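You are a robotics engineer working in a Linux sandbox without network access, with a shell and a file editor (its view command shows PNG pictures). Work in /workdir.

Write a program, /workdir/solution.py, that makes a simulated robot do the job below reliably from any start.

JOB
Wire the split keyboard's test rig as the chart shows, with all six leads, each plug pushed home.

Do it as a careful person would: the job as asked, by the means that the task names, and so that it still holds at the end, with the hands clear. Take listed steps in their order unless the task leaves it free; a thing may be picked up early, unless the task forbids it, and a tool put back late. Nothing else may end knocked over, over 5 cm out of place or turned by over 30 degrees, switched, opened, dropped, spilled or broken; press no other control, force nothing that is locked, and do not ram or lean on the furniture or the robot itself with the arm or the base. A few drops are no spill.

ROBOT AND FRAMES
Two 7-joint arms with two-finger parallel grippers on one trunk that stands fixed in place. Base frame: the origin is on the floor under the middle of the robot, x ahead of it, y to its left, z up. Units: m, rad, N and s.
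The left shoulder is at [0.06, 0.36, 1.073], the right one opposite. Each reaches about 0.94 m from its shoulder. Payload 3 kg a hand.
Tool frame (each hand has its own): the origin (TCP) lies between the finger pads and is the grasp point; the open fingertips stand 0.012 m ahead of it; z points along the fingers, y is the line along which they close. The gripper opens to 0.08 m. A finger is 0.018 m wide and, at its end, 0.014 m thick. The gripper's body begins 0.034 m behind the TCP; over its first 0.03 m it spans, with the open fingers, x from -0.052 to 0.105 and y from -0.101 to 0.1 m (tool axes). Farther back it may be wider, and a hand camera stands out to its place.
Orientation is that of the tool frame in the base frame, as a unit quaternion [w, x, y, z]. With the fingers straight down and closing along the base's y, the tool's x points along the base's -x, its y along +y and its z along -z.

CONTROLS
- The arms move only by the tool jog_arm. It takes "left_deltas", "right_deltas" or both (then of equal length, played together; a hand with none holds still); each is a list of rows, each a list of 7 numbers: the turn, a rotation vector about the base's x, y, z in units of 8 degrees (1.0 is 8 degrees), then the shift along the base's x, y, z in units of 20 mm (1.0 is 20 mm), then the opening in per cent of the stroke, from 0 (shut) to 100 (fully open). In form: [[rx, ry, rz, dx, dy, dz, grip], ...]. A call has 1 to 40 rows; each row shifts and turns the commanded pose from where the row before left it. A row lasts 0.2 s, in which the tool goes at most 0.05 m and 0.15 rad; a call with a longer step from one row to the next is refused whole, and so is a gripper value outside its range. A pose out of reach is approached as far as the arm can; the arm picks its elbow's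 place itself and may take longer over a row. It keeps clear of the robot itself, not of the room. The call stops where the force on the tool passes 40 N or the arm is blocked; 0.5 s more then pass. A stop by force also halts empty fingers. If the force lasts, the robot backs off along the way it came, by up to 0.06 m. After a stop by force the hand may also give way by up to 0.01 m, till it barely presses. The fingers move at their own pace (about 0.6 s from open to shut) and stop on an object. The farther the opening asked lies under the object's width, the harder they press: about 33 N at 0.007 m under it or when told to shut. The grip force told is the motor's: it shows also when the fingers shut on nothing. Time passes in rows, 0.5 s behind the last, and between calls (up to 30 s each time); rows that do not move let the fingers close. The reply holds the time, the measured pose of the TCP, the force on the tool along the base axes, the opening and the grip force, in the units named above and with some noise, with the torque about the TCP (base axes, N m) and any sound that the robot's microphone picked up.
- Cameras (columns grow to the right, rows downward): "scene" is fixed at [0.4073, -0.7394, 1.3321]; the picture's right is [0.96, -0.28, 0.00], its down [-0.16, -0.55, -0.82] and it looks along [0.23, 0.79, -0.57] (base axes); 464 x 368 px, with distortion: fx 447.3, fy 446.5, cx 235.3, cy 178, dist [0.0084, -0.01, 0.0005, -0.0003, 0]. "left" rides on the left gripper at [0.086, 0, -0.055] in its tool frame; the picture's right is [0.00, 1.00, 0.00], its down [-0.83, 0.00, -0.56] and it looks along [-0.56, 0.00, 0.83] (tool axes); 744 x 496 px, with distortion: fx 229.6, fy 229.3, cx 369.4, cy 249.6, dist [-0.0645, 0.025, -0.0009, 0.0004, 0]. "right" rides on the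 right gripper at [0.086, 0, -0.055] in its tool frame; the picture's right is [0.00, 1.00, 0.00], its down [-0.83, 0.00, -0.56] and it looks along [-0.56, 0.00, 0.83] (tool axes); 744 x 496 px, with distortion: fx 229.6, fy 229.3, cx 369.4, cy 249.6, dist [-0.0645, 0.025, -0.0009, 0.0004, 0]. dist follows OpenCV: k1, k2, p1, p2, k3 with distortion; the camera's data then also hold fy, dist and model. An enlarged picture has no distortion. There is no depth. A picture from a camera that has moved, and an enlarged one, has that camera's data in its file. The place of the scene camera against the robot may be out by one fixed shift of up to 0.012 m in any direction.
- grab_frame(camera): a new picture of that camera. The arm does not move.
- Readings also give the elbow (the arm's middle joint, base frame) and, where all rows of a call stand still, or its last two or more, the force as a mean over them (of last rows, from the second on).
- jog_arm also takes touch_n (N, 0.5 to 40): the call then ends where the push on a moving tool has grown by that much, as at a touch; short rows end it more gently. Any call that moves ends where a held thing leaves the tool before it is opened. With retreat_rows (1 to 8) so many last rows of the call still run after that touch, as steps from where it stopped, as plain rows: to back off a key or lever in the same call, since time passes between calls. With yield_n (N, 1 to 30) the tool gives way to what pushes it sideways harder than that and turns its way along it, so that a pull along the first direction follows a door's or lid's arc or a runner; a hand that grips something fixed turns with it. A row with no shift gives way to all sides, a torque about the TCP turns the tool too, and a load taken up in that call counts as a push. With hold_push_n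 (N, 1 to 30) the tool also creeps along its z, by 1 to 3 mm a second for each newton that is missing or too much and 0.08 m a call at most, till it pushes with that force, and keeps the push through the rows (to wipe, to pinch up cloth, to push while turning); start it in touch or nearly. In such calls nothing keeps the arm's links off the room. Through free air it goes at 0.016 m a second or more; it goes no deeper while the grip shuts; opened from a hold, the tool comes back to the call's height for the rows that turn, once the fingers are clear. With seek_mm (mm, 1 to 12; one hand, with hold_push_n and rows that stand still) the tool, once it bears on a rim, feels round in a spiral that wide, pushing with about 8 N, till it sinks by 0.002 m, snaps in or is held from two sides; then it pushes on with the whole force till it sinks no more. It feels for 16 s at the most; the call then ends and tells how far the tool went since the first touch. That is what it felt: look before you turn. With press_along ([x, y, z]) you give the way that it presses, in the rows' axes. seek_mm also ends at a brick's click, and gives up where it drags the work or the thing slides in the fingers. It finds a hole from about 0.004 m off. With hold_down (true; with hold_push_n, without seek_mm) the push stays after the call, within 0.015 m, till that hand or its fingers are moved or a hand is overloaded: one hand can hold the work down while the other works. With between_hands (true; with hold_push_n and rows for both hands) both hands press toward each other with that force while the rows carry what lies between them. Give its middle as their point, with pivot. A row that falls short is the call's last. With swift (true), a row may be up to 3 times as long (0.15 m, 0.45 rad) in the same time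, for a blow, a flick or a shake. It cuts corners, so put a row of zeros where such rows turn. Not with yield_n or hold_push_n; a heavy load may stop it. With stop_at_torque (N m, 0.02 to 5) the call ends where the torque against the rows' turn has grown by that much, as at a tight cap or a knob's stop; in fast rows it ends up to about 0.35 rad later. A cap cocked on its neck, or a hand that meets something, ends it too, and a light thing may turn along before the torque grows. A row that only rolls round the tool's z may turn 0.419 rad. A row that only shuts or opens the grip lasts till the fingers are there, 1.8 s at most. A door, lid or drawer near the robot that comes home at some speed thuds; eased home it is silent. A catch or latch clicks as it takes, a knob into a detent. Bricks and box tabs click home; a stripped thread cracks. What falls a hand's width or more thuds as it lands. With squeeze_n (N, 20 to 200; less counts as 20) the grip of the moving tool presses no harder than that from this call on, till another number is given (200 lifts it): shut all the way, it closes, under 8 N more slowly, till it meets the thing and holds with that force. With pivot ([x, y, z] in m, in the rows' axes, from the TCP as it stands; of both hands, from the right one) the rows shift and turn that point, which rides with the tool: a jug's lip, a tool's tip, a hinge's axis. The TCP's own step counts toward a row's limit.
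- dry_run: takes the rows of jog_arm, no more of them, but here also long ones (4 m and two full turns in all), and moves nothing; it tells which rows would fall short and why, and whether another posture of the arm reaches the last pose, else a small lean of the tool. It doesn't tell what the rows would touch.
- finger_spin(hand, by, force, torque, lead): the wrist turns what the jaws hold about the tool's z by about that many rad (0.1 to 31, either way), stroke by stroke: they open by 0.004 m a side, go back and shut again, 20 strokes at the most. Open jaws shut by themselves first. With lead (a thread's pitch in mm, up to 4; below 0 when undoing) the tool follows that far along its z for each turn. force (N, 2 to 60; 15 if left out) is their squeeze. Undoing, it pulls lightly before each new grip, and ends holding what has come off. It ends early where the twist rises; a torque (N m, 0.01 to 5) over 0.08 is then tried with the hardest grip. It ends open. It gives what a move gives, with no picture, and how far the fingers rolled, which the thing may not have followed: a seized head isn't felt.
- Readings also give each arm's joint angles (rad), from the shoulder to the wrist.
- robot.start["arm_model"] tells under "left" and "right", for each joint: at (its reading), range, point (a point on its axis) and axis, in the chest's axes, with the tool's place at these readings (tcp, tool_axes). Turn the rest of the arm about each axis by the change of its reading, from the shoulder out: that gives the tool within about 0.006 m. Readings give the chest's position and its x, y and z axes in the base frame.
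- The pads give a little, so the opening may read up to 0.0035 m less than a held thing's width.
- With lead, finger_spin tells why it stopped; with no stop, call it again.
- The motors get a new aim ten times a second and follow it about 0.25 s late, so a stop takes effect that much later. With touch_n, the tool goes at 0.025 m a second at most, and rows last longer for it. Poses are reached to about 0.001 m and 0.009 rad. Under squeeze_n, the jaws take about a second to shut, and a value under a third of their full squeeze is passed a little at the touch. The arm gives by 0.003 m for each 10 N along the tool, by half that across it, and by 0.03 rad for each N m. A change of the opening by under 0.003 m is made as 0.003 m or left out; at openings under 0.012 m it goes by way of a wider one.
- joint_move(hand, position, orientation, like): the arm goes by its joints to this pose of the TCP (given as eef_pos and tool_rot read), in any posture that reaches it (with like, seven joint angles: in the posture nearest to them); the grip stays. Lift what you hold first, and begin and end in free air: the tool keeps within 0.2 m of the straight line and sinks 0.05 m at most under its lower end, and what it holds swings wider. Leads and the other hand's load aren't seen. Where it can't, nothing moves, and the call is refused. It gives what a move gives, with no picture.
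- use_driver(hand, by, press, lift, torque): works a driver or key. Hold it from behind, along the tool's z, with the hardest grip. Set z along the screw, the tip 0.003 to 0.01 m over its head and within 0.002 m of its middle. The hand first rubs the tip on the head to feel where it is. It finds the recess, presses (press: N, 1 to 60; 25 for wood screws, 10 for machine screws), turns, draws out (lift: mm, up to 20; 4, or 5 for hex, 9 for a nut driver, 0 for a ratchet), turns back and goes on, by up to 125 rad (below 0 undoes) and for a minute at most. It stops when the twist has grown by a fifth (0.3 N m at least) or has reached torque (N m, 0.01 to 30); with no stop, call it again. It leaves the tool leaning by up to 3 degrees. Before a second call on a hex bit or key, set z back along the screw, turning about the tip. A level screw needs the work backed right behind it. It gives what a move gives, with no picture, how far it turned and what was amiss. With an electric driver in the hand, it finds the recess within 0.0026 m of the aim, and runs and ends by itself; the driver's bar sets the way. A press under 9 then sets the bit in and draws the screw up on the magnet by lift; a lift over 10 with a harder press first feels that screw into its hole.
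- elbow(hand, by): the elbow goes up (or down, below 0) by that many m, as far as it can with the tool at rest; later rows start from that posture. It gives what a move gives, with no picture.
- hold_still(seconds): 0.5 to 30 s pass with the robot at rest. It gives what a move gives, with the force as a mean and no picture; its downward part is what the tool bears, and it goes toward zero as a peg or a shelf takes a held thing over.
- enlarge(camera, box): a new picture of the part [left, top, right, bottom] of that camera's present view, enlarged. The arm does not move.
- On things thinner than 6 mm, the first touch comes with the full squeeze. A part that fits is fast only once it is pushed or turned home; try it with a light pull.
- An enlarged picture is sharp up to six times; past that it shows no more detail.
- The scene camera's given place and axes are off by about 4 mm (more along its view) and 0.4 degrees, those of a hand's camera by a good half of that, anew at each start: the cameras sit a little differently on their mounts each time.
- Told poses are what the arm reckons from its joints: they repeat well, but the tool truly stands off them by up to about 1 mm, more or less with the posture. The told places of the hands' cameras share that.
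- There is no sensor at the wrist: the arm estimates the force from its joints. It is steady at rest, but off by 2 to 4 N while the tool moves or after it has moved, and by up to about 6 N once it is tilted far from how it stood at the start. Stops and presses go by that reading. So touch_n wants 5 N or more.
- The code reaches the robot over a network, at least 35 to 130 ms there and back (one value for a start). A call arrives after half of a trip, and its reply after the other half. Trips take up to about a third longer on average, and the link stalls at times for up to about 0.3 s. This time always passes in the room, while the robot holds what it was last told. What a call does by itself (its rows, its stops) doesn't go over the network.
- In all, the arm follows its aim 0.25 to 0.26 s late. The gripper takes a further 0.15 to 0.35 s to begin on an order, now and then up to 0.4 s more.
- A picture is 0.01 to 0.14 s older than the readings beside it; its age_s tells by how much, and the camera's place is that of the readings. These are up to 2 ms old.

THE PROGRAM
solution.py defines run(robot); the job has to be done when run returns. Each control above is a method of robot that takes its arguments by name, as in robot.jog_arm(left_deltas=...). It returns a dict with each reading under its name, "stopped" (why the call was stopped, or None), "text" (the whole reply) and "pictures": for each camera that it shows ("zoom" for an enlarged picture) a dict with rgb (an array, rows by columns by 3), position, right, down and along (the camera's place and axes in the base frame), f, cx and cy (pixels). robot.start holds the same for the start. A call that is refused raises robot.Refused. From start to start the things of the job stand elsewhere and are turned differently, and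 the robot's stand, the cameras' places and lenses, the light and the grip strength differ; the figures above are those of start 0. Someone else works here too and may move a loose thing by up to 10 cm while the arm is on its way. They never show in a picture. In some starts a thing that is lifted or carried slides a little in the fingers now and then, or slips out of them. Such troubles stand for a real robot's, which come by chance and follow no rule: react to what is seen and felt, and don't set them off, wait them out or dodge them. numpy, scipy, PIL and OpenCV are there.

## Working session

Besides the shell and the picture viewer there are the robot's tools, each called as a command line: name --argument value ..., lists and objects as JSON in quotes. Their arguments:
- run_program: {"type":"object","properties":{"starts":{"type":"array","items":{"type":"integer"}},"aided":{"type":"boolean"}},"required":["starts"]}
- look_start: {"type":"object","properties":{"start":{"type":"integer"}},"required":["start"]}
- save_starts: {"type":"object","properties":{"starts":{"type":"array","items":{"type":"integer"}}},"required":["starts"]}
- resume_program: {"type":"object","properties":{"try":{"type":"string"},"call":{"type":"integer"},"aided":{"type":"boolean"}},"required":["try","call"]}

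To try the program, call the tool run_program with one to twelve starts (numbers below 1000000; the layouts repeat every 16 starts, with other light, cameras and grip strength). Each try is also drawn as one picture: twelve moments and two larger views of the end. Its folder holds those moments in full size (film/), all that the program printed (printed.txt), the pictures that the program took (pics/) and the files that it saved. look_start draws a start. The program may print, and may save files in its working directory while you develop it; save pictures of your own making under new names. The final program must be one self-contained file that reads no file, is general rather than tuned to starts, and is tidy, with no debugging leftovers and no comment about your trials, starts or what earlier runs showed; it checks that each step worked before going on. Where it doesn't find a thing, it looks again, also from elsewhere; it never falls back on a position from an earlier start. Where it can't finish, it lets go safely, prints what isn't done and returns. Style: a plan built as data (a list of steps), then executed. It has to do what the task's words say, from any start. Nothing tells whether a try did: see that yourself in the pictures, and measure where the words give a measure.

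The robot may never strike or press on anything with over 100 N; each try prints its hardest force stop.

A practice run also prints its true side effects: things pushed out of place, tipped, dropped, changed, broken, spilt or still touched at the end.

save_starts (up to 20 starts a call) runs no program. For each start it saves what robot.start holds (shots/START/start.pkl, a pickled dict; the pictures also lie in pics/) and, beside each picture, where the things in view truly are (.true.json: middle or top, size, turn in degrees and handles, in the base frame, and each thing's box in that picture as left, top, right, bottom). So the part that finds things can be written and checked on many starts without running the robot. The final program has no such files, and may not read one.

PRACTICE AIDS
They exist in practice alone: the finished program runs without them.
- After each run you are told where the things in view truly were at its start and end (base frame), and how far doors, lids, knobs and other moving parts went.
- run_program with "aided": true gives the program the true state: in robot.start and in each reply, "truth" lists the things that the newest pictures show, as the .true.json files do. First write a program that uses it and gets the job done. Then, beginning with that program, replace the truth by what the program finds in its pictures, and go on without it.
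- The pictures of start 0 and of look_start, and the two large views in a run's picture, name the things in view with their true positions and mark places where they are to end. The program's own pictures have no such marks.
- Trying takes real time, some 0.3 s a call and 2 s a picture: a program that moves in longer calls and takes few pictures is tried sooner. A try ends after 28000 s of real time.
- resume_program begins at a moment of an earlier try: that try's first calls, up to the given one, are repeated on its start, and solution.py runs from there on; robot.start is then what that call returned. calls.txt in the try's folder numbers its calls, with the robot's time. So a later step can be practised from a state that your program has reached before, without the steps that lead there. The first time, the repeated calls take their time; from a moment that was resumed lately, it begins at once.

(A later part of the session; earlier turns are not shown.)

```bash
cd /workdir && cat src/c_plugs.py src/d_arm.py
```

```text
# ---------------------------------------------------------------- plugs

Shape = namedtuple("Shape", "pin body wide thin")   # lengths of pin and body, the body's half sizes
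SHAPES = {
    "red": Shape(0.009, 0.026, 0.006, 0.006),
    "yellow": Shape(0.014, 0.025, 0.0055, 0.0055),
    "blue": Shape(0.014, 0.025, 0.0055, 0.0055),
    "white": Shape(0.009, 0.026, 0.008, 0.0045),
}
RELIEF = 0.011   # the sleeve between body and cord


@dataclass
class Plug:
    colour: str
    place: np.ndarray    # the middle of the body
    axes: np.ndarray     # columns: towards the pin, across the wide side, across the thin side
    quality: float = 0.0

    @property
    def shape(self):
        return SHAPES[self.colour]

    @property
    def along(self):
        return self.axes[:, 0]

    @property
    def is_round(self):
        return self.shape.wide == self.shape.thin

    @property
    def roll(self):
        """By how many degrees a flat plug is tipped on to its edge."""
        return 0 if self.is_round else np.degrees(np.arctan(self.axes[2, 1] / (self.axes[2, 2] + 1e-9)))

    @property
    def tip(self):
        return self.place + self.along * (self.shape.body / 2 + self.shape.pin)

    @property
    def rear(self):
        return self.place - self.along * self.shape.body / 2

    def centred(self):
        """In the tool frame: this plug, set square and midway between the fingers."""
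        along = unit(self.along * [1, 0, 1])
        return Plug(self.colour, self.place * [1, 0, 1], np.c_[along, Y, np.cross(along, Y)])

    def moved(self, shift, axes):
        return Plug(self.colour, shift + axes @ self.place, axes @ self.axes, self.quality)


def plug_axes(azimuth, pitch, roll=0.0):
    """Axes of a plug that points at the azimuth and by the pitch downwards (degrees; arrays allowed)."""
    angles = np.stack(np.broadcast_arrays(azimuth, pitch, roll), -1)
    return Rotation.from_euler("ZYX", angles, degrees=True).as_matrix()


def plug_likeness(view, colour, places, alongs):
    """For many guessed plugs: how well the colour fills body and relief and stays out of their surround."""
    shape = SHAPES[colour]
    half, edge = shape.body / 2, shape.wide + 0.003
    inside = [(a, b) for a in np.linspace(-half + 0.002, half - 0.002, 5) for b in (-0.0034, 0, 0.0034)]
    inside += [(-half - a, 0) for a in (0.003, 0.006, 0.009, 0.012, 0.016)]
    outside = [(a, b) for a in np.linspace(-half, half, 4) for b in (-edge, edge)]
    outside += [(-half - a, b) for a in (0.007, 0.012) for b in (-0.006, 0.006)]
    outside += [(half + 0.006, b) for b in (-0.004, 0, 0.004)] if colour != "white" else \
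        [(half + 0.014, b) for b in (-0.003, 0, 0.003)]
    spots = np.array(inside + outside)
    weights = np.r_[np.full(len(inside), 1 / len(inside)), np.full(len(outside), -1 / len(outside))]
    across = unit(np.cross(alongs, places - view.place) + 1e-9)
    points = places[:, None] + spots[:, :1] * alongs[:, None] + spots[:, 1:] * across[:, None]
    return view.sample(view.colour(colour), points) @ weights


def spot_plugs(view, colour, low, high, z):
    """Plugs that seem to lie level at that height in a rectangle, best first."""
    grid = level_grid(low, high, z, 0.001)
    thickness = cv2.distanceTransform((view.sample(view.colour(colour), grid) > 0.5).astype(np.uint8),
                                      cv2.DIST_L2, 3)
    thick = (thickness > 3.2) & (cv2.dilate(thickness, np.ones((21, 21), np.uint8)) < 17)
    places = grid[::2, ::2][thick[::2, ::2]]
    if not len(places):
        return []
    axes = plug_axes(np.arange(0, 360, 10), 0)
    scores = plug_likeness(view, colour, np.repeat(places, len(axes), 0),
                           np.tile(axes[:, :, 0], (len(places), 1))).reshape(len(places), -1)
    plugs = []
    for k in np.argsort(-scores.max(1)):
        if scores[k].max() < 0.55:
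            break
        plug = Plug(colour, places[k], axes[scores[k].argmax()], scores[k].max())
        if all(np.linalg.norm(((plug.place - p.place) @ p.axes / [0.028, 0.010, 1])) > 1 for p in plugs):
            plugs.append(plug)
    return plugs


@lru_cache
def plug_edges(colour, flanks):
    """Short pieces of the edges of body and relief: their middles, their spans and the normals of their two faces."""
    _, body, wide, thin = SHAPES[colour]
    disc = CIRCLE[::2, [2, 0, 1]] * 1.025
    if wide == thin:
        rings = [(body / 2, disc * wide), (0.0011 - body / 2, disc * wide), (-body / 2, disc * (wide - 0.0011))]
    else:
        section = np.array([[0, a * wide, b * thin] for a in (-1, 1) for b in (-1, 1)])
        rings = [(end * (body / 2 - 0.0002), section - np.sign(section) * [0, 0.0001, 0.0002]) for end in (-1, 1)]
    pieces = []
    for part in (rings, [(-body / 2, disc * 0.0039), (-body / 2 - RELIEF, disc * 0.0025)]):
        corners = np.concatenate([ring + x * X for x, ring in part])
        hull = ConvexHull(corners)
        for face, k in np.ndindex(hull.neighbors.shape):
            normal, other = hull.equations[[face, hull.neighbors[face, k]], :3]
            start, end = corners[np.delete(hull.simplices[face], k)]
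            if face < hull.neighbors[face, k] and normal @ other < 0.999 and (flanks or abs(end - start)[0] < 0.02):
                count = int(np.linalg.norm(end - start) / 0.0045) + 1
                span = (end - start) / count * np.sign(np.cross(normal, other) @ (end - start))
                pieces += [(start + (n + 0.5) / count * (end - start), span, normal, other) for n in range(count)]
    return np.array(pieces, np.float32).transpose(1, 0, 2)


def edge_support(view, colour, flanks, places, axes, reach):
    """For many guessed poses: the lengths of the edges in sight, and how much of them the picture bears out."""
    middles, spans, normals, others = plug_edges(colour, flanks)
    sights = middles - np.einsum("ni,nij->nj", view.place - places, axes).astype(np.float32)[:, None]
    facing, other_facing = (sights * normals).sum(-1) < 0, (sights * others).sum(-1) < 0
    crease = facing & other_facing & ((normals * others).sum(-1) < 0.8) & (reach < 0.0008)
    under_cord = middles[:, 0] < 0.001 - SHAPES[colour].body / 2 - RELIEF
    guess, piece = np.nonzero((facing != other_facing) & ~under_cord | crease)
    facing, crease = facing[guess, piece], crease[guess, piece]
    across = np.cross(spans[piece], unit(sights[guess, piece])) * np.where(facing, -1, 1)[:, None]
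    points = places[guess] + np.einsum("nij,nj->ni", axes[guess], middles[piece])
    gripped_box = colour == "white" and not flanks    # its shaded side takes on the colour of the mat
    faint = (np.linalg.norm(middles[piece, 1:], axis=1) < 0.0042) | (crease & (not gripped_box))
    lengths = np.linalg.norm(across, axis=1) * np.where(faint, 0.4, 1)
    outward = reach * np.einsum("nij,nj->ni", axes[guess], unit(across + 1e-9))
    inside, outside = (view.sample(view.tint(colour), points + side * outward) for side in (-1, 1))
    step = inside - outside
    shading = ramp(abs(step[:, 1]), 0.03 + 100 * reach, 0.15 + 200 * reach) * (reach < 0.0008)
    support = np.maximum(shading * np.where(faint | gripped_box, 1, 0.4), ramp(step[:, 0], 0.02, 0.2))
    support *= ramp(inside[:, 1], -0.85, -0.45) if gripped_box else ramp(inside[:, 0], -0.06, 0.04)
    return np.bincount(guess, lengths, len(places)), np.bincount(guess, lengths * support, len(places))


def fit_plug(views, colour, flanks, pose, low, high, reach, cost):
    """The plug whose edges best fit the views. pose turns rows of numbers between low and high into places and axes."""
    dice = np.random.default_rng(0)
    trials = dice.uniform(low, high, (12000, len(low))) * dice.choice([1, 1, 0.3], (12000, 1))
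    for reach in np.geomspace(reach, 0.00025, 12):
        places, axes = pose(trials)
        lengths, borne = np.mean([edge_support(view, colour, flanks, places, axes, reach) for view in views], axis=0)
        best = trials[np.argsort(abs(trials) @ cost - (borne - 0.3 * lengths))[:60]]
        a, b, c = best[dice.integers(0, len(best), (3, 800))]
        noise = dice.normal(0, 20 * reach, a.shape) * np.subtract(high, low) * dice.choice([0.3, 0.3, 1, 1, 8], a.shape)
        trials = np.r_[best, np.clip(a + dice.uniform(0, 0.8, (800, 1)) ** 2 * (b - c) + noise, low, high)]
    places, axes = pose(np.median(best[:9], axis=0)[None])
    quality = min(borne[0] / lengths[0] for lengths, borne in
                  (edge_support(view, colour, flanks, places, axes, 0.0004) for view in views))
    return Plug(colour, places[0], axes[0], quality)


def measure_lying(views, guess):
    """The plug's full pose from two or more views; the guess has to be about right as seen from the first."""
    sight = unit(guess.place - views[0].place)
    ways = np.array([guess.along, np.cross(Z, guess.along), sight / sight[2]])

    def pose(trials):
        return guess.place + trials[:, :3] @ ways, plug_axes(heading(guess.along) + trials[:, 3], *trials[:, 4:].T)

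    roll = 0 if guess.is_round else 100
    return fit_plug(views, guess.colour, True, pose, [-0.01, -0.003, -0.003, -25, -25, -roll],
                    [0.01, 0.003, 0.04, 25, 75, roll], 0.003, np.zeros(6))


def measure_standing(views, colour, mouth):
    """The plug that stands upright in the socket with this mouth."""
    def pose(trials):
        return mouth + SHAPES[colour].body / 2 * Z + trials[:, :3], plug_axes(0, 90 + 0 * trials[:, 0])

    return fit_plug(views, colour, True, pose, [-0.003, -0.003, -0.003], [0.003, 0.003, 0.009], 0.002, np.zeros(3))


def measure_held(view, held, place, axes):
    """The plug's pose in the tool frame, from a picture of the fingers and the pose it last had."""
    held, half = held.centred(), held.shape.body / 2
    sight = unit(held.rear - (view.place - place) @ axes)
    ways = np.array([sight, Y, unit(np.cross(sight, Y))])

    def pose(trials):
        turned = Rotation.from_euler("YZ", trials[:, 3:5], degrees=True).as_matrix() @ held.axes \
            @ plug_axes(0, 0, trials[:, 5])
        return place + (held.rear + trials[:, :3] @ ways + half * turned[:, :, 0]) @ axes.T, axes @ turned

    span = np.array([0.02, 0.0013, 0.009, 35, 2, 1e-6 if held.is_round else 7])
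    low, high = -span, span.copy()
    high[3] = np.degrees(np.arccos(held.along[2])) - 61    # seen end-on, a plug fits any picture of its rear
    plug = fit_plug([view], held.colour, False, pose, low, high, 0.0007, np.array([5, 0, 2, 7, 1, 1]) / 1000 / span)
    return plug.moved(-axes.T @ place, axes.T)
# ---------------------------------------------------------------- arms

STROKE = 0.08
UPRIGHT = [np.array([0.3, 0.6, 0.0, 1.9, 0.0, 0.9, roll]) for roll in (1.2, -0.8, -2.8)]
WRIST_OVER = [np.array([0.5 - 0.5 * swivel, 0.9, swivel, 1.7, -2.4, 0.6, -0.3]) for swivel in (0.0, -0.5, -1.0)]


class Setback(Exception):
    """Something did not work out; the step may be tried afresh."""


class Refusal(Setback):
    """The robot refused a call, and nothing moved."""


def block(xs, ys, zs, spacing=0.012):
    ticks = [np.linspace(a, b, max(2, int(abs(b - a) / spacing) + 1)) for a, b in (xs, ys, zs)]
    points = np.stack(np.meshgrid(*ticks, indexing="ij"), -1).reshape(-1, 3)
    return points[np.any([np.isin(points[:, k], ends) for k, ends in enumerate((xs, ys, zs))], axis=0)]


HAND_BODY = np.concatenate([
    block((-0.016, 0.016), (-0.100, 0.100), (-0.035, -0.045)),            # palm
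    block((-0.024, 0.024), (-0.102, 0.102), (-0.055, -0.100), 0.02),
    block((-0.052, -0.029), (-0.018, 0.018), (-0.044, -0.082)),           # box opposite the camera
    [[x, 0, -0.044] for x in np.arange(-0.049, -0.03, 0.003)],
    [[x, y, z] for x, z in ((0.093, -0.050), (0.107, -0.069), (0.075, -0.059), (0.088, -0.082), (0.055, -0.075))
     for y in (-0.014, 0, 0.014)],                                        # camera
    *[CIRCLE[::2] * 0.044 + [0, 0, z] for z in (-0.111, -0.15)]])         # wrist


def finger_corners(gap):
    """Points on the two fingers in the tool frame, one array for each."""
    finger = np.array([[x, gap / 2 + share * thick, z] for z, thick in ((0.012, 0.014), (-0.007, 0.015), (-0.021, 0.020),
                                                                       (-0.035, 0.026))
                       for x in (-0.009, 0, 0.009) for share in (0, 0.5, 1)])
    return finger, finger * [1, -1, 1]


def box_distance(points, boxes):
    """For each set of points, how far it stays out of all boxes (low and high corners)."""
    points = points[..., None, :].astype(np.float32)
    return np.maximum(boxes[:, 0] - points, points - boxes[:, 1]).max(-1).min((-1, -2))


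class Kinematics:
    def __init__(self, start, hand):
        model = start["arm_model"][hand]
        chest, origin = np.array(start["chest axes"], float), np.array(start["chest position"], float)
        self.zero, self.range = np.array(model["at"], float), np.array(model["range"], float)
        self.points = np.array(model["point"]) @ chest + origin
        self.axes = unit(np.array(model["axis"]) @ chest)
        self.tcp = np.array(model["tcp"]) @ chest + origin
        self.tool = Rotation.from_matrix((np.array(model["tool_axes"]) @ chest).T).as_matrix()
        self.cross = np.cross(np.eye(3), self.axes[:, None])

    def forward(self, joints):
        """For rows of joint angles: the tool's places and axes, and the joints' points and axes."""
        spin, shift = np.tile(np.eye(3), (len(joints), 1, 1)), np.zeros((len(joints), 3))
        points, axes = [], []
        for k, angle in enumerate((joints - self.zero).T[:, :, None, None]):
            points.append(spin @ self.points[k] + shift)
            axes.append(spin @ self.axes[k])
            spin = spin @ (np.eye(3) + np.sin(angle) * self.cross[k] + (1 - np.cos(angle)) * self.cross[k] @ self.cross[k])
            shift = points[k] - spin @ self.points[k]
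        return spin @ self.tcp + shift, spin @ self.tool, np.stack(points, 1), np.stack(axes, 1)

    def inverse(self, places, tools, seeds):
        """Joint angles near the seeds for rows of poses, and a strain for each: infinite where out of reach."""
        joints, low, high = np.array(seeds, float), self.range[:, 0] + 0.06, self.range[:, 1] - 0.06
        low[3] = 0.6
        for n in range(45):
            place, tool, points, axes = self.forward(joints)
            error = np.c_[places - place, 0.3 * turn_between(tool, tools)]
            if n == 44 or (n > 15 and abs(error).max() < 2e-4):
                break
            ease = np.clip(np.minimum(joints - low, high - joints) / 0.3, 0.05, 1)
            jacobian = np.concatenate([np.cross(axes, place[:, None] - points), 0.3 * axes], 2).transpose(0, 2, 1)
            wish = (n < 15) * (0.1 * (seeds - joints) + 0.15 * (1 - ease) * np.sign(low + high - 2 * joints))
            weighted = (jacobian * ease[:, None]).transpose(0, 2, 1)
            rest = error[..., None] - jacobian @ wish[..., None]
            step = wish + (weighted @ np.linalg.solve(jacobian @ weighted + 3e-4 * np.eye(6), rest))[..., 0]
            joints = np.clip(joints + step / np.maximum(1, abs(step).max(1, keepdims=True) / 0.5), low, high)
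        tight = 1 - np.clip(np.minimum(joints - low, high - joints) / 0.4, 0, 1)
        strain = (tight ** 2).sum(1) + 0.15 * joints[:, 2] ** 2 + 0.5 * np.maximum(joints[:, 2], 0) ** 2
        return joints, np.where(abs(error).max(1) < 5e-4, strain, np.inf)

    def bulges(self, joints):
        """The middles of balls that wrap the wrist and the forearm."""
        place, tool, points, axes = self.forward(joints)
        wrist, elbow = points[:, 5], points[:, 3]
        return np.stack([place - 0.2 * tool[:, :, 2], wrist + 0.04 * axes[:, 5], wrist - 0.04 * axes[:, 5],
                         0.7 * wrist + 0.3 * elbow, 0.35 * wrist + 0.65 * elbow, elbow], 1)


class Hand:
    """One arm with its gripper and camera."""

    def __init__(self, station, name):
        self.station, self.name = station, name
        self.kinematics = Kinematics(station.readings, name)
        self.opening = self.gap
        self.mount, self.mat = np.zeros(6), None
        self.held = None    # the plug between the fingers, in the tool frame
        self.width = 0.0    # the gap that it left when it was gripped

    def reading(self, key):
        return np.array(self.station.readings[f"{self.name}_{key}"], float)

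    @property
    def place(self):
        return self.reading("eef_pos")

    @property
    def axes(self):
        return Rotation.from_quat(np.roll(self.reading("tool_rot"), -1)).as_matrix()

    @property
    def joints(self):
        return self.reading("joint angles")

    @property
    def force(self):
        return self.reading("wrist_force")

    @property
    def shoulder(self):
        return self.kinematics.points[1]

    @property
    def gap(self):
        return float(self.reading("finger_gap"))

    def clearance(self, places, tools, joints=None, gap=None):
        """For rows of poses, the room (m) that is left beyond a safe margin."""
        boxes, bench = self.station.obstacles(), self.station.bench
        fingers = np.concatenate(finger_corners(self.gap if gap is None else gap))
        body, fingers = (places[:, None] + part @ tools.transpose(0, 2, 1) for part in (HAND_BODY, fingers))
        room = [box_distance(body, boxes) - 0.0015, body[..., 2].min(1) - bench - 0.014,
                box_distance(fingers, boxes) - 0.001, fingers[..., 2].min(1) - bench + 0.004]
        if joints is not None:
            balls = self.kinematics.bulges(joints)
            room += [box_distance(balls, boxes) - 0.06, balls[..., 2].min(1) - bench - 0.07]
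        return np.min(room, axis=0)

    def postures(self, places, tools, seeds, gap=None):
        """For rows of poses, the easiest joint angles and their strain: infinite where there are none that clear."""
        count = len(seeds)
        places, tools = np.repeat(places, count, 0), np.repeat(tools, count, 0)
        joints, strain = self.kinematics.inverse(places, tools, np.tile(seeds, (len(places) // count, 1)))
        found = np.isfinite(strain)
        if found.any():
            strain[found] += np.where(self.clearance(places[found], tools[found], joints[found], gap) > 0, 0, np.inf)
        best = strain.reshape(-1, count).argmin(1) + np.arange(0, len(strain), count)
        return joints[best], strain[best]

    def reaches(self, place, axes, seeds, gap=None):
        return np.isfinite(self.postures(place[None], axes[None], seeds, gap)[1][0])

    def jog(self, *poses, pace=0.04, opening=None, **options):
        """Straight moves through (place, axes) poses, at one pace (m a row) or one each. Returns what stopped them."""
        self.opening = self.opening if opening is None else opening
        grip, rows = float(np.clip(100 * self.opening / STROKE, 0, 100)), []
        place, axes = self.place, self.axes
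        poses = poses or [(place, axes)]
        for (next_place, next_axes), step in zip(poses, np.resize(pace, len(poses))):
            shift, spin = next_place - place, turn_between(axes, next_axes)
            count = int(max(np.linalg.norm(shift) / step, np.linalg.norm(spin) / 0.14)) + 1
            rows += [np.r_[spin / count / np.radians(8), shift / count / 0.02, grip].tolist()] * count
            place, axes = next_place, next_axes
        for first in range(0, len(rows), 40):
            stopped = self.station.call("jog_arm", **{f"{self.name}_deltas": rows[first:first + 40]}, **options)
            if stopped:
                return stopped
        return None

    def glide(self, *poses, **options):
        """A jog through free air that has to arrive."""
        stopped = self.jog(*poses, **options)
        if not stopped and np.linalg.norm(self.place - poses[-1][0]) > 0.004:    # after a push the aim lies off the tool
            stopped = self.jog(poses[-1], pace=0.01)
        self.confirm(stopped, poses[-1][0])

    def move_joints(self, place, axes, joints):
        """One joint move; says whether the robot accepted it."""
        try:
            stopped = self.station.call("joint_move", hand=self.name, position=place.tolist(), like=joints.tolist(),
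                                        orientation=np.roll(Rotation.from_matrix(axes).as_quat(), 1).tolist())
        except Refusal:
            return False
        self.confirm(stopped, place)
        return True

    def swing(self, place, axes, seeds):
        """A move by the joints: in two halves if it is refused whole, and higher up if the way is not clear."""
        start, start_axes = self.place, self.axes
        for rise in (0, 0.07, 0.15):
            height = max(start[2], place[2]) + rise
            begin, end = (at_height(start, height), at_height(place, height)) if rise else (start, place)
            (first,), (first_strain,) = self.postures(begin[None], start_axes[None], [self.joints])
            (last,), (last_strain,) = self.postures(end[None], axes[None], seeds)
            if np.isinf(last_strain) or (rise and np.isinf(first_strain)):
                continue
            path = np.linspace(first if rise else self.joints, last, 17)[1:]
            places, tools = self.kinematics.forward(path)[:2]
            if self.clearance(places, tools, path).min() < 0.004:
                continue
            if rise:
                self.glide((begin, start_axes))
            if self.move_joints(end, axes, last) or \
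                    self.move_joints(places[7], tools[7], path[7]) and self.move_joints(end, axes, last):
                if rise:
                    self.glide((place, axes))
                return
            start, start_axes = self.place, self.axes
        raise Setback(f"the {self.name} arm has no clear way")

    def go(self, place, axes, seeds, opening=None):
        """To a pose in free air: straight if the arm can keep its posture, else by the joints."""
        shares = np.linspace(0, 1, 9)[1:, None]
        places = self.place + shares * (place - self.place)
        tools = Rotation.from_rotvec(shares * turn_between(self.axes, axes)).as_matrix() @ self.axes
        joints, strain = self.postures(places, tools, [self.joints], opening)
        same_wrist = (joints[-1, 4] > -1.2) == (seeds[0][4] > -1.2)
        if strain.max() < 1.0 and same_wrist and abs(np.diff(np.r_[[self.joints], joints], axis=0)).max() < 0.4:
            self.glide((place, axes), opening=opening)
            return
        self.swing(place, axes, seeds)
        if opening is not None and abs(opening - self.opening) > 0.001:
            self.jog(opening=opening)

    def hold(self, plug):
        self.held, self.width = plug, self.gap

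    def confirm(self, stopped, place):
        if self.held and self.gap < 0.4 * self.width:
            self.held = None
            raise Setback("the plug slipped out of the fingers")
        if stopped or np.linalg.norm(self.place - place) > 0.01:
            raise Setback(f"the {self.name} arm fell short: {stopped}")

    def picture(self, around=None, size=0.045):
        """The camera's whole view, or an enlargement of what lies within the size of the point."""
        self.station.settle()
        if around is None:
            picture = self.station.robot.grab_frame(camera=self.name)["pictures"][self.name]
        else:
            lens = self.lens()
            uv = lens.project(around + size * np.r_[np.eye(3), -np.eye(3)])
            limit = np.array(lens.rgb.shape[1::-1])
            low = np.clip(uv.min(0), 0, limit - 40)
            high = np.clip(uv.max(0), low + 40, limit)
            box = [int(v) for v in np.r_[low, high]]
            picture = self.station.robot.enlarge(camera=self.name, box=box)["pictures"]["zoom"]
        view = View(picture, self.name, self.axes, self.mount, self.mat)
        parts = [finger * [1.1, 1.04, 1] for finger in finger_corners(self.gap)]
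        if self.held:
            parts.append(self.held.place + block((-0.013, 0.013), (-0.005, 0.005), (-0.004, 0.004)) @ self.held.axes.T)
        view.hidden = [self.place + part @ self.axes.T for part in parts]
        return view

    def lens(self):
        """The camera as it stands now, without a new picture."""
        start = self.station.robot.start
        picture = dict(start["pictures"][self.name])
        spin = self.axes @ Rotation.from_quat(np.roll(start[f"{self.name}_tool_rot"], -1)).as_matrix().T
        picture["position"] = self.place + spin @ (np.array(picture["position"]) - start[f"{self.name}_eef_pos"])
        picture.update({key: spin @ picture[key] for key in ("right", "down", "along")})
        return View(picture, self.name, self.axes, self.mount)


class Station:
    """The robot, and what it knows of the bench and the rig."""

    def __init__(self, robot):
        self.robot, self.readings = robot, robot.start
        self.hands = {name: Hand(self, name) for name in HANDS}
        self.sockets = {}       # name: the middle of its mouth
        self.filled = set()     # the sockets that hold their plug
        self.mirages = []       # where something seemed to be a plug but could not be measured as one
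        self.heard = set()      # the sounds that nobody has dealt with yet
        self.at_rest = True
        self.top = 0.78         # the height of the rig's boxes, until it is measured

    @property
    def bench(self):
        return self.top - 0.04

    @property
    def middle(self):
        return self.sockets["tester USB"]

    def call(self, tool, **arguments):
        try:
            self.readings = getattr(self.robot, tool)(**arguments)
        except self.robot.Refused as refusal:
            raise Refusal(f"{tool} was refused: {refusal}") from refusal
        self.at_rest = tool == "hold_still"
        for line in self.readings["text"].splitlines():
            if "heard" in line:
                self.heard |= {sound for sound in ("snap", "pop") if sound in line}
        return self.readings["stopped"]

    def settle(self):
        if not self.at_rest:
            self.call("hold_still", seconds=0.5)

    def row(self, socket):
        """The front-row sockets of the box that has this socket, from left to right."""
        return np.array([self.sockets[name] for name in FRONT_ROW if box_of(name) == box_of(socket)])

    def obstacles(self):
        """Boxes (low and high corners) around the rig, the plugs in it and the furniture beside it."""
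        if not self.sockets:
            return np.array([[[0.3, -1, 0], [2, 1, self.top + 0.03]]], np.float32)
        x, y, top = self.middle
        boxes = [((x + 0.13, y - 0.3, 0), (2, 2, top + 0.24)),                  # the charts
                 ((x - 0.12, -2, 0), (2, y - 0.40, top + 0.20)),                # the cabinet
                 ((x, -2, 0), (2, y - 0.45, top + 0.35)),                       # what stands on it
                 ((x - 0.24, y + 0.315, 0), (x - 0.115, 2, top - 0.012)),       # the tray
                 ((x - 0.24, y + 0.345, 0), (2, 2, top - 0.012))]               # its neighbours
        for name in ("left", "tester", "right"):
            row = self.row(name)
            low, high = row.min(0), row.max(0)
            boxes.append(((low[0] - 0.019, low[1] - 0.026, 0), (2, high[1] + 0.026, top)))
            if name != "tester":
                boxes.append(((low[0] + 0.03, low[1] - 0.01, 0), (2, high[1] + 0.01, top + 0.016)))
        boxes += [(self.sockets[name] - [0.007, 0.008, 0], self.sockets[name] + [0.007, 0.008, 0.04])
                  for name in self.filled]
        return np.array(boxes, np.float32)
```

```bash
cd /workdir && cat src/e_survey.py src/f_pick.py
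```

```text
# ---------------------------------------------------------------- finding the rig

PARKED = np.array([0.37, 0.50, 0.97])


def park(hand):
    place = PARKED * [1, SIDE[hand.name], 1]
    if np.linalg.norm(hand.place - place) > 0.02:
        hand.go(place, attitude(-45 * SIDE[hand.name], 45), UPRIGHT, STROKE)


def take_turn(station, name):
    """That hand, with the other one out of its way."""
    for hand in station.hands.values():
        if hand.name != name:
            park(hand)
    return station.hands[name]


def look_at_rig(station, centre, looks):
    """Pictures from both hands; a look is (ahead, outward, height, tilt, roll) from the centre."""
    views = []
    for name in HANDS:
        hand, side = take_turn(station, name), SIDE[name]
        for ahead, outward, height, tilt, roll in looks:
            hand.go(centre + [ahead, side * outward, height], attitude(0, tilt, side * roll),
                    WRIST_OVER if roll == 180 else UPRIGHT, STROKE)
            view = hand.picture()
            if hand.mat is None:
                view.mat = hand.mat = mat_colour(view, centre + [-0.2, -0.15, 0], centre + [-0.08, 0.15, 0], station.bench)
            views.append(view)
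    return views


def survey(station):
    """Finds the twelve sockets and calibrates the hand cameras on them."""
    centre, views, found = np.array([0.74, 0.0, station.top]), [], None
    low, high = centre - [0.16, 0.45, 0], centre + [0.2, 0.45, 0]
    for ahead, outward, roll in ((-0.07, 0.05, 0), (-0.04, 0.10, 25), (-0.10, 0.0, -25)):
        views += look_at_rig(station, centre, [(ahead, outward, 0.19, 10, roll), (ahead, outward + 0.1, 0.17, 20, roll)])
        found = identify(views, low, high, station.top)
        if found:
            break
    if not found:
        raise Setback("the rig's sockets were not found")
    station.sockets = found[0]
    for outward in (0.08, 0.11, 0.05):
        views = look_at_rig(station, station.middle, [(-0.07, outward, 0.12, 10, -50), (-0.07, outward, 0.12, 10, 60),
                                                      (-0.07, 0.02, 0.08, 70, 180)]) + views
        found = identify(views, station.middle - [0.05, 0.28, 0], station.middle + [0.08, 0.28, 0], station.top)
        if found:
            mounts, sockets, error = adjust(found[1], found[0], station.top)
            if error < 0.4:
                station.sockets, station.top = sockets, sockets["tester USB"][2]
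                for name, hand in station.hands.items():
                    hand.mount = mounts[name]
                return
    raise Setback("the rig's sockets could not be measured")
# ---------------------------------------------------------------- taking a plug

GRIP_BACK = 0.0175   # the grip, behind the body's front
GRIP_DEPTH = 0.0085  # the plug's axis, ahead of the TCP
CORD_HEIGHT = 0.004
TIPPED = 38          # rolled by more degrees than this, a flat plug cannot be gripped by its narrow sides
ARM_ROOM = 0.47      # nearer to its shoulder than this, an arm cannot lay a lead


@dataclass
class Lead:
    colour: str
    ends: tuple                 # its two sockets
    laid: np.ndarray = None     # where a plug of it was last laid down

    def anchor(self, station):
        """The mouth of the socket that already holds this lead, if there is one."""
        return next((station.sockets[end] for end in self.ends if end in station.filled), None)

    def onward(self, station, socket):
        """Along y, the way from this socket to the lead's other one."""
        return np.sign(sum(station.sockets[end][1] - station.sockets[socket][1] for end in self.ends))


def grip_angles(socket, anchored):
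    """Between fingers and plug, best first. Over the back row the hand has to slope; over a rising cord it must not."""
    if socket not in FRONT_ROW:
        return 62, 65, 68
    return (75, 79, 70) if anchored else (72, 76, 68)


def nominal_hold(colour, angle):
    along = turn(Y, -angle) @ Z
    place = GRIP_DEPTH * Z + along * (GRIP_BACK - SHAPES[colour].body / 2)
    return Plug(colour, place, np.c_[along, Y, np.cross(along, Y)])


def plugging_attitude(hand, held, socket):
    """The hand's attitude that sets the held plug upright in the socket, with its joint angles and their strain."""
    station = hand.station
    first, last = station.row(socket)[[0, -1]]
    swings = np.array([0, 6, -6, 12, -12, 18, -18] if held.is_round else [0, 2, -2, 4, -4])
    along = unit(held.along * [1, 0, 1])
    across = Y if held.is_round else unit(held.axes[:, 1] - along * (along @ held.axes[:, 1]))
    in_hand = np.array([along, across, np.cross(along, across)])
    for lean in (0, 2, 4, 6):    # a slight lean lifts the hand off the box's edge
        tools = turn(Y, lean) @ plug_axes(heading(first - last) + 90 + swings, 90) @ in_hand
        places = station.sockets[socket] + [0.002, 0, -held.shape.pin] - tools @ held.tip
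        joints, strain = hand.postures(places, tools, WRIST_OVER, 2 * held.shape.wide + 0.008)
        strain += abs(swings) / 30 + lean / 10
        if np.isfinite(strain).any():
            break
    best = strain.argmin()
    return tools[best], joints[best], strain[best]


def choose_hand(station, lead, socket, spot):
    """The hand that most easily reaches both the socket and the plug's place."""
    hold = nominal_hold(lead.colour, grip_angles(socket, lead.anchor(station) is not None)[0])

    def effort(hand):
        reach = hand.postures(at_height(spot, station.top + 0.06)[None], attitude(0, 15)[None], UPRIGHT, 0.02)[1][0]
        parked = abs(hand.place[1]) > PARKED[1] - 0.02
        return min(plugging_attitude(hand, hold, socket)[2], 10) + reach + 0.15 * parked - SIDE[hand.name] * spot[1]

    return take_turn(station, min(station.hands.values(), key=effort).name)


def cord_cover(view, points, colours=SOCKETS):
    return np.max([view.sample(view.colour(name), points) for name in colours], axis=0)


def cover_beside(view, plug, bench, behind):
    """How much other leads cover the bench beside a finger-wide piece of the plug: (distances, shares)."""
    along, across = unit(plug.along * [1, 1, 0]), unit(np.cross(Z, plug.along))
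    ahead, aside = np.meshgrid(np.linspace(-0.01, 0.01, 21) - behind, np.arange(0.0025, 0.028, 0.001))
    cover = 0
    for sign in (-1, 1):
        edge = at_height(plug.place, bench + CORD_HEIGHT / 2) + sign * plug.shape.wide * across
        points = edge + ahead[..., None] * along + sign * aside[..., None] * across
        in_sight = abs(unit(np.cross(points - view.place, plug.along)) @ (plug.place - view.place)) > plug.shape.wide + 0.003
        cover += (cord_cover(view, points) * in_sight).mean(1)
    return aside[:, 0], cover


def elbow_room(view, plug, bench):
    """How far to both sides of the plug's body the bench is bare of cords."""
    aside, cover = cover_beside(view, plug, bench, 0.005)
    return aside[np.argmax(np.r_[cover[:-1] > 0.15, True])]


def look_down(hand, y, azimuth):
    """A picture of the bench in front of the rig."""
    x, _, top = hand.station.middle
    tilt, ahead = (-10, -0.16) if azimuth == 0 else (0, -0.15)
    hand.go(np.array([x + ahead, y, top + 0.13]), attitude(azimuth, tilt), UPRIGHT, STROKE)
    return hand.picture()


def loose_plugs(view, station, colour):
    x, y, _ = station.middle
    low, high = max(view.place[1] - 0.25, y - 0.36), min(view.place[1] + 0.25, y + 0.36)
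    plugs = spot_plugs(view, colour, (x - 0.33, low), (x + 0.05, high), station.bench + SHAPES[colour].thin)
    return [plug for plug in plugs if plug.quality > 0.72 and (plug.place[0] < x - 0.015 or abs(plug.place[1] - y) > 0.26)
            and sum(np.linalg.norm(plug.place - mirage) < 0.015 for mirage in station.mirages) < 2]


def find_plug(station, lead, socket):
    """Looks for the plug that is to go into the socket. Returns a rough pose, and the view of the bench."""
    anchor, (x, y, _) = lead.anchor(station), station.middle
    between = np.mean([station.sockets[end][1] for end in lead.ends])
    spot = np.array([x - 0.12, between, station.bench]) if lead.laid is None else lead.laid
    hand = choose_hand(station, lead, socket, spot)
    facing = 0 if anchor is None else 180
    for shift, azimuth in ((0, facing), (0, 180 - facing), (0.12, 0), (-0.12, 0), (0.24, 0), (-0.24, 0)):
        if abs(spot[1] + shift - y) > 0.3:
            continue
        view = look_down(hand, spot[1] + shift, azimuth)
        plugs = loose_plugs(view, station, lead.colour)
        if anchor is not None:
            plugs = [plug for plug in plugs if np.linalg.norm(plug.place - anchor) < 0.33]
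        if plugs:
            break
    else:
        raise Setback(f"no loose {lead.colour} plug was found")
    plugs = [plug for plug in plugs if plug.quality > max(p.quality for p in plugs) - 0.2]

    def doubt(plug):    # two plugs side by side are those of a lead that has not been touched yet
        twins = sum(np.linalg.norm(p.place - plug.place) < 0.07 and p.along @ plug.along > 0.95 for p in plugs)
        return np.linalg.norm(plug.place - spot) - 0.06 * plug.along @ unit(plug.place - anchor) + 0.2 * twins

    if anchor is not None:
        return min(plugs, key=doubt), view
    if lead.laid is None and len(SOCKETS[lead.colour]) > 2:    # of two like leads, the one on this side
        spot = max(plugs, key=lambda plug: (between - y) * plug.place[1]).place
    nearest = min(plugs, key=lambda plug: np.linalg.norm(plug.place - spot))
    pair = [plug for plug in plugs if np.linalg.norm(plug.place - nearest.place) < 0.08]
    return max(pair, key=lambda p: min(elbow_room(view, p, station.bench), 0.021)
               + 0.02 * lead.onward(station, socket) * p.place[1]), view


def examine(hand, guess):
    """Measures a lying plug from two sides. Returns it, or None, and the view from most nearly above."""
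    station, axes, views = hand.station, attitude(heading(guess.along), 8), []
    over = guess.place + 0.06 * guess.along + 0.09 * Z
    inward = axes[:, 1] * np.sign(axes[:, 1] @ (station.middle - 0.2 * X - over))
    places = over + np.outer([0.07, -0.005], inward)
    foremost = places[:, 0].max() + (HAND_BODY @ axes[0]).max()
    for place in places - X * max(foremost - station.middle[0] + 0.01, 0):    # cords arch over the rig
        hand.go(place, axes, UPRIGHT, STROKE)
        views.insert(0, hand.picture(guess.place, 0.045))
    seen = spot_plugs(views[0], guess.colour, guess.place - 0.035, guess.place + 0.035, guess.place[2])
    if seen:
        plug = measure_lying(views, min(seen, key=lambda p: np.linalg.norm(p.place - guess.place) - 0.03 * p.quality))
        if plug.quality > 0.45:
            return plug, views[0]
    station.mirages.append(guess.place)
    return None, views[0]


def lowest_fingertip(place, axes, gap):
    return (place + np.concatenate(finger_corners(gap)) @ axes.T)[:, 2].min()


def grasp_pose(station, plug, angle):
    """The hand's pose for gripping a lying plug, with the camera on the cord's side."""
    across = unit(np.cross(Z, plug.along))
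    fingers = np.cos(np.radians(angle)) * plug.along + np.sin(np.radians(angle)) * np.cross(across, plug.along)
    axes = np.c_[np.cross(across, fingers), across, fingers]
    place = plug.place + plug.along * (plug.shape.body / 2 - GRIP_BACK) - GRIP_DEPTH * fingers
    place[2] += 0.005 * np.sin(np.radians(abs(plug.roll)))    # room to press it flat
    return place + Z * max(station.bench - 0.0005 - lowest_fingertip(place, axes, 0.02), 0), axes


def come_down(hand, place, axes, opening, slack):
    """Lowers the open fingers gently; what they land on, they roll aside by spreading. Says whether they got down."""
    for _ in range(2):
        hand.glide((place + 0.018 * Z, axes), pace=0.015)
        if hand.opening != opening:
            hand.jog(opening=opening)
        hand.jog((place + 0.004 * Z, axes), (place, axes), pace=(0.003, 0.001), touch_n=7)
        if hand.place[2] < place[2] + slack:
            return True
        hand.jog((hand.place - 0.0015 * Z, axes))
        hand.jog(opening=opening + 0.04)
    return False


def close_on(hand, plug, place, axes, opening, gaps, slack=0.003):
    """Shuts the fingers around the plug. Says whether they now hold it, by the gap they leave."""
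    hand.go(place + 0.06 * Z, axes, UPRIGHT, opening)
    if come_down(hand, place, axes, opening, slack):
        hand.jog(opening=0)
        held = plug.moved(-hand.axes.T @ hand.place, hand.axes.T).centred()
        if hand.gap > gaps[1] and not plug.is_round:    # caught by its edges, it rolls flat when pressed on the bench
            for step in (-0.013, 0.013):
                hand.jog((hand.place + step * Z, hand.axes), pace=0.003)
        if gaps[0] < hand.gap < gaps[1]:
            hand.hold(held)
            return True
        hand.jog(opening=opening)
    hand.glide((place + 0.06 * Z, axes), pace=0.015)
    return False


def grip_for_plugging(hand, lead, socket, plug, room):
    """Says whether the plug could be gripped at an angle that suits the socket."""
    width = 2 * plug.shape.wide
    opening = width + 2 * np.clip(room - 0.016, 0.004, 0.009)
    for angle in grip_angles(socket, lead.anchor(hand.station) is not None):
        place, axes = grasp_pose(hand.station, plug, angle)
        if hand.reaches(place, axes, UPRIGHT, opening) and \
                np.isfinite(plugging_attitude(hand, nominal_hold(lead.colour, angle), socket)[2]):
            gaps = width - 0.0028, width + (0.0006 if plug.is_round else -0.0002)
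            return close_on(hand, plug, place, axes, opening, gaps)
    return False


def grip_for_shifting(hand, plug, view):
    """Pinches the plug somewhere along its length, above the cords around it, or else its own cord."""
    bench, opening = hand.station.bench, 2 * plug.shape.wide + 0.008

    def crowding(behind):
        aside, cover = cover_beside(view, plug, bench, behind)
        return cover[aside < 0.019].mean() + 4 * abs(behind)

    for behind in sorted((0, 0.012, -0.012, 0.023), key=crowding) + [0.04, 0.06]:
        place = plug.place - behind * plug.along + (GRIP_DEPTH - 0.001) * Z
        lowest, gaps = (CORD_HEIGHT, (0.005, opening - 0.003)) if behind < 0.03 else (0, (0.0008, 0.005))
        place[2] = max(place[2] - CORD_HEIGHT + lowest, bench + lowest + 0.0115)
        slack = max(plug.place[2] + plug.shape.thin * (behind < 0.02) + 0.01 - place[2], 0.003)
        for azimuth in heading(plug.along) + np.array([0, 180]):
            if hand.reaches(place, attitude(azimuth, 0), UPRIGHT, opening):
                if close_on(hand, plug, place, attitude(azimuth, 0), opening, gaps, slack):
                    return True
                break
    return False


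def free_spot(view, hand, colour, wished, room, leeway, lying=None):
    """Where near the wished place a plug can lie with that much room from the other leads."""
    station = hand.station
    grid = level_grid(wished - [0.12, 0.25, 0], wished + [0.12, 0.25, 0], station.bench + CORD_HEIGHT / 2, 0.0015)
    cover = cord_cover(view, grid, [name for name in SOCKETS if name != colour])
    if lying is not None:
        beside = abs((grid - lying.place) @ unit(np.cross(Z, lying.along))) > 0.02
        cover = np.maximum(cover, beside * cord_cover(view, grid, [colour]))
    free = 0.0015 * cv2.distanceTransform((cv2.blur(cover, (3, 3)) < 0.4).astype(np.uint8), cv2.DIST_L2, 3)
    offset, detour = grid - station.middle, abs(grid - wished)
    barred = (abs(offset[..., 0] + 0.155) > 0.085) | (abs(offset[..., 1]) > 0.25) | (detour > [0.07, leeway, 1]).any(-1)
    cramped = np.maximum(ARM_ROOM - np.linalg.norm((grid - hand.shoulder)[..., :2], axis=-1), 0)
    crowded = 0.25 * np.maximum(1 - free / room, 0) + 0.6 * np.maximum(1 - free / 0.028, 0)
    cost = crowded + np.linalg.norm(detour * [1.8, 1, 0], axis=-1) + barred + 20 * cramped
    return grid.reshape(-1, 3)[cost.argmin()]


def resting_place(hand, lead, lying):
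    """Where the held plug is best laid with its cord drawn out, a point that it is to point away from, and the
    sense in which it has to roll to lie flat."""
    station, anchor, here = hand.station, lead.anchor(hand.station), hand.place[1]
    x, y, _ = station.middle
    sense = -np.sign(lying.roll) if lying and abs(lying.roll) > TIPPED else 0
    if anchor is not None:
        aside = np.clip(here - anchor[1], -0.1, 0.1)
        if sense:    # a wide swing of the cord about its socket rolls the plug
            sense = -np.sign(aside) if abs(aside) > 0.06 else sense
            aside = 0.14 * sense
        return np.array([x - 0.205, anchor[1] + aside, station.bench]), anchor, sense
    if lying and lying.along[0] > 0.3:
        wished = np.array([x - 0.09, np.clip(here, y - 0.2, y + 0.2), station.bench])
        return wished, wished - X, sense
    tail = np.array([x - 0.15, here if lying or lead.laid is None else lead.laid[1], station.bench])
    side = np.sign(y - tail[1] + (0.12 * lying.along[1] if lying else 0))
    wished = tail + side * (0.08 if lying else 0.18) * Y
    return wished, wished - side * Y, sense


def lay_down(hand, lead, view=None, lying=None, roll=0):
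    """Lays the held plug on a free part of the bench, so that it can be gripped for plugging in."""
    station, held = hand.station, hand.held
    wished, tail, sense = resting_place(hand, lead, lying)
    tilt = np.clip(np.degrees(np.arcsin(held.along[2])), 0, 25) * (lying is None)

    def hold_over(point):
        tool = attitude(heading(point - tail) + 180 * (held.along[0] > 0), tilt)
        over = at_height(point - tool @ held.place, station.top + 0.07)
        hand.glide((at_height(hand.place, max(hand.place[2], over[2])), hand.axes), (over, hand.axes), pace=0.02)
        hand.go(over, tool, UPRIGHT)
        return over, tool

    if view is None:
        hold_over(wished)
        view = hand.picture()
    spot = free_spot(view, hand, lead.colour, wished, 0.036, 0.2 if lead.anchor(station) is None else 0.12, lying)
    above, axes = hold_over(spot)
    axes = turn(unit((spot - tail) * [1, 1, 0]), sense * roll) @ axes
    place = at_height(above, station.bench + 0.018 + 0.0008 * abs(sense * roll))
    hand.glide((above, axes), (place + 0.025 * Z, axes), pace=0.02)
    hand.jog((place, axes), pace=0.003, touch_n=7)
    lead.laid = spot
    let_go(hand)


def let_go(hand):
    """Opens the fingers a little and draws them back, clear of the rig."""
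    station, width, hand.held = hand.station, hand.gap, None
    hand.jog(opening=min(max(width, 0.011) + 0.01, STROKE))
    back = hand.place - 0.035 * hand.axes[:, 2]
    if hand.axes[2, 2] < -0.65:
        hand.jog((back, hand.axes), (at_height(back, max(back[2], station.top + 0.06)), hand.axes), pace=(0.012, 0.03))
    else:
        away = np.array([min(back[0], station.middle[0] - 0.11), back[1], station.top + 0.07])
        hand.jog((back, hand.axes), (away, hand.axes), (away + 0.07 * Z, hand.axes), pace=(0.012, 0.025, 0.035))


def pick_up(station, lead, socket):
    """Grips the plug for this socket, first shifting it if it lies awkwardly. Returns the hand."""
    shifts = 0
    for _ in range(5):
        guess, bench_view = find_plug(station, lead, socket)
        hand = choose_hand(station, lead, socket, guess.place)
        plug, view = examine(hand, guess)
        if plug is None:
            continue
        room = elbow_room(view, plug, station.bench)
        if abs(plug.roll) < TIPPED and (room > 0.017 or shifts > 1) and grip_for_plugging(hand, lead, socket, plug, room):
            return hand
        if grip_for_shifting(hand, plug, view):
            lay_down(hand, lead, bench_view, plug, 45 if shifts and abs(plug.roll) > 60 else 0)
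        shifts += 1
    raise Setback("the plug could not be gripped")
```

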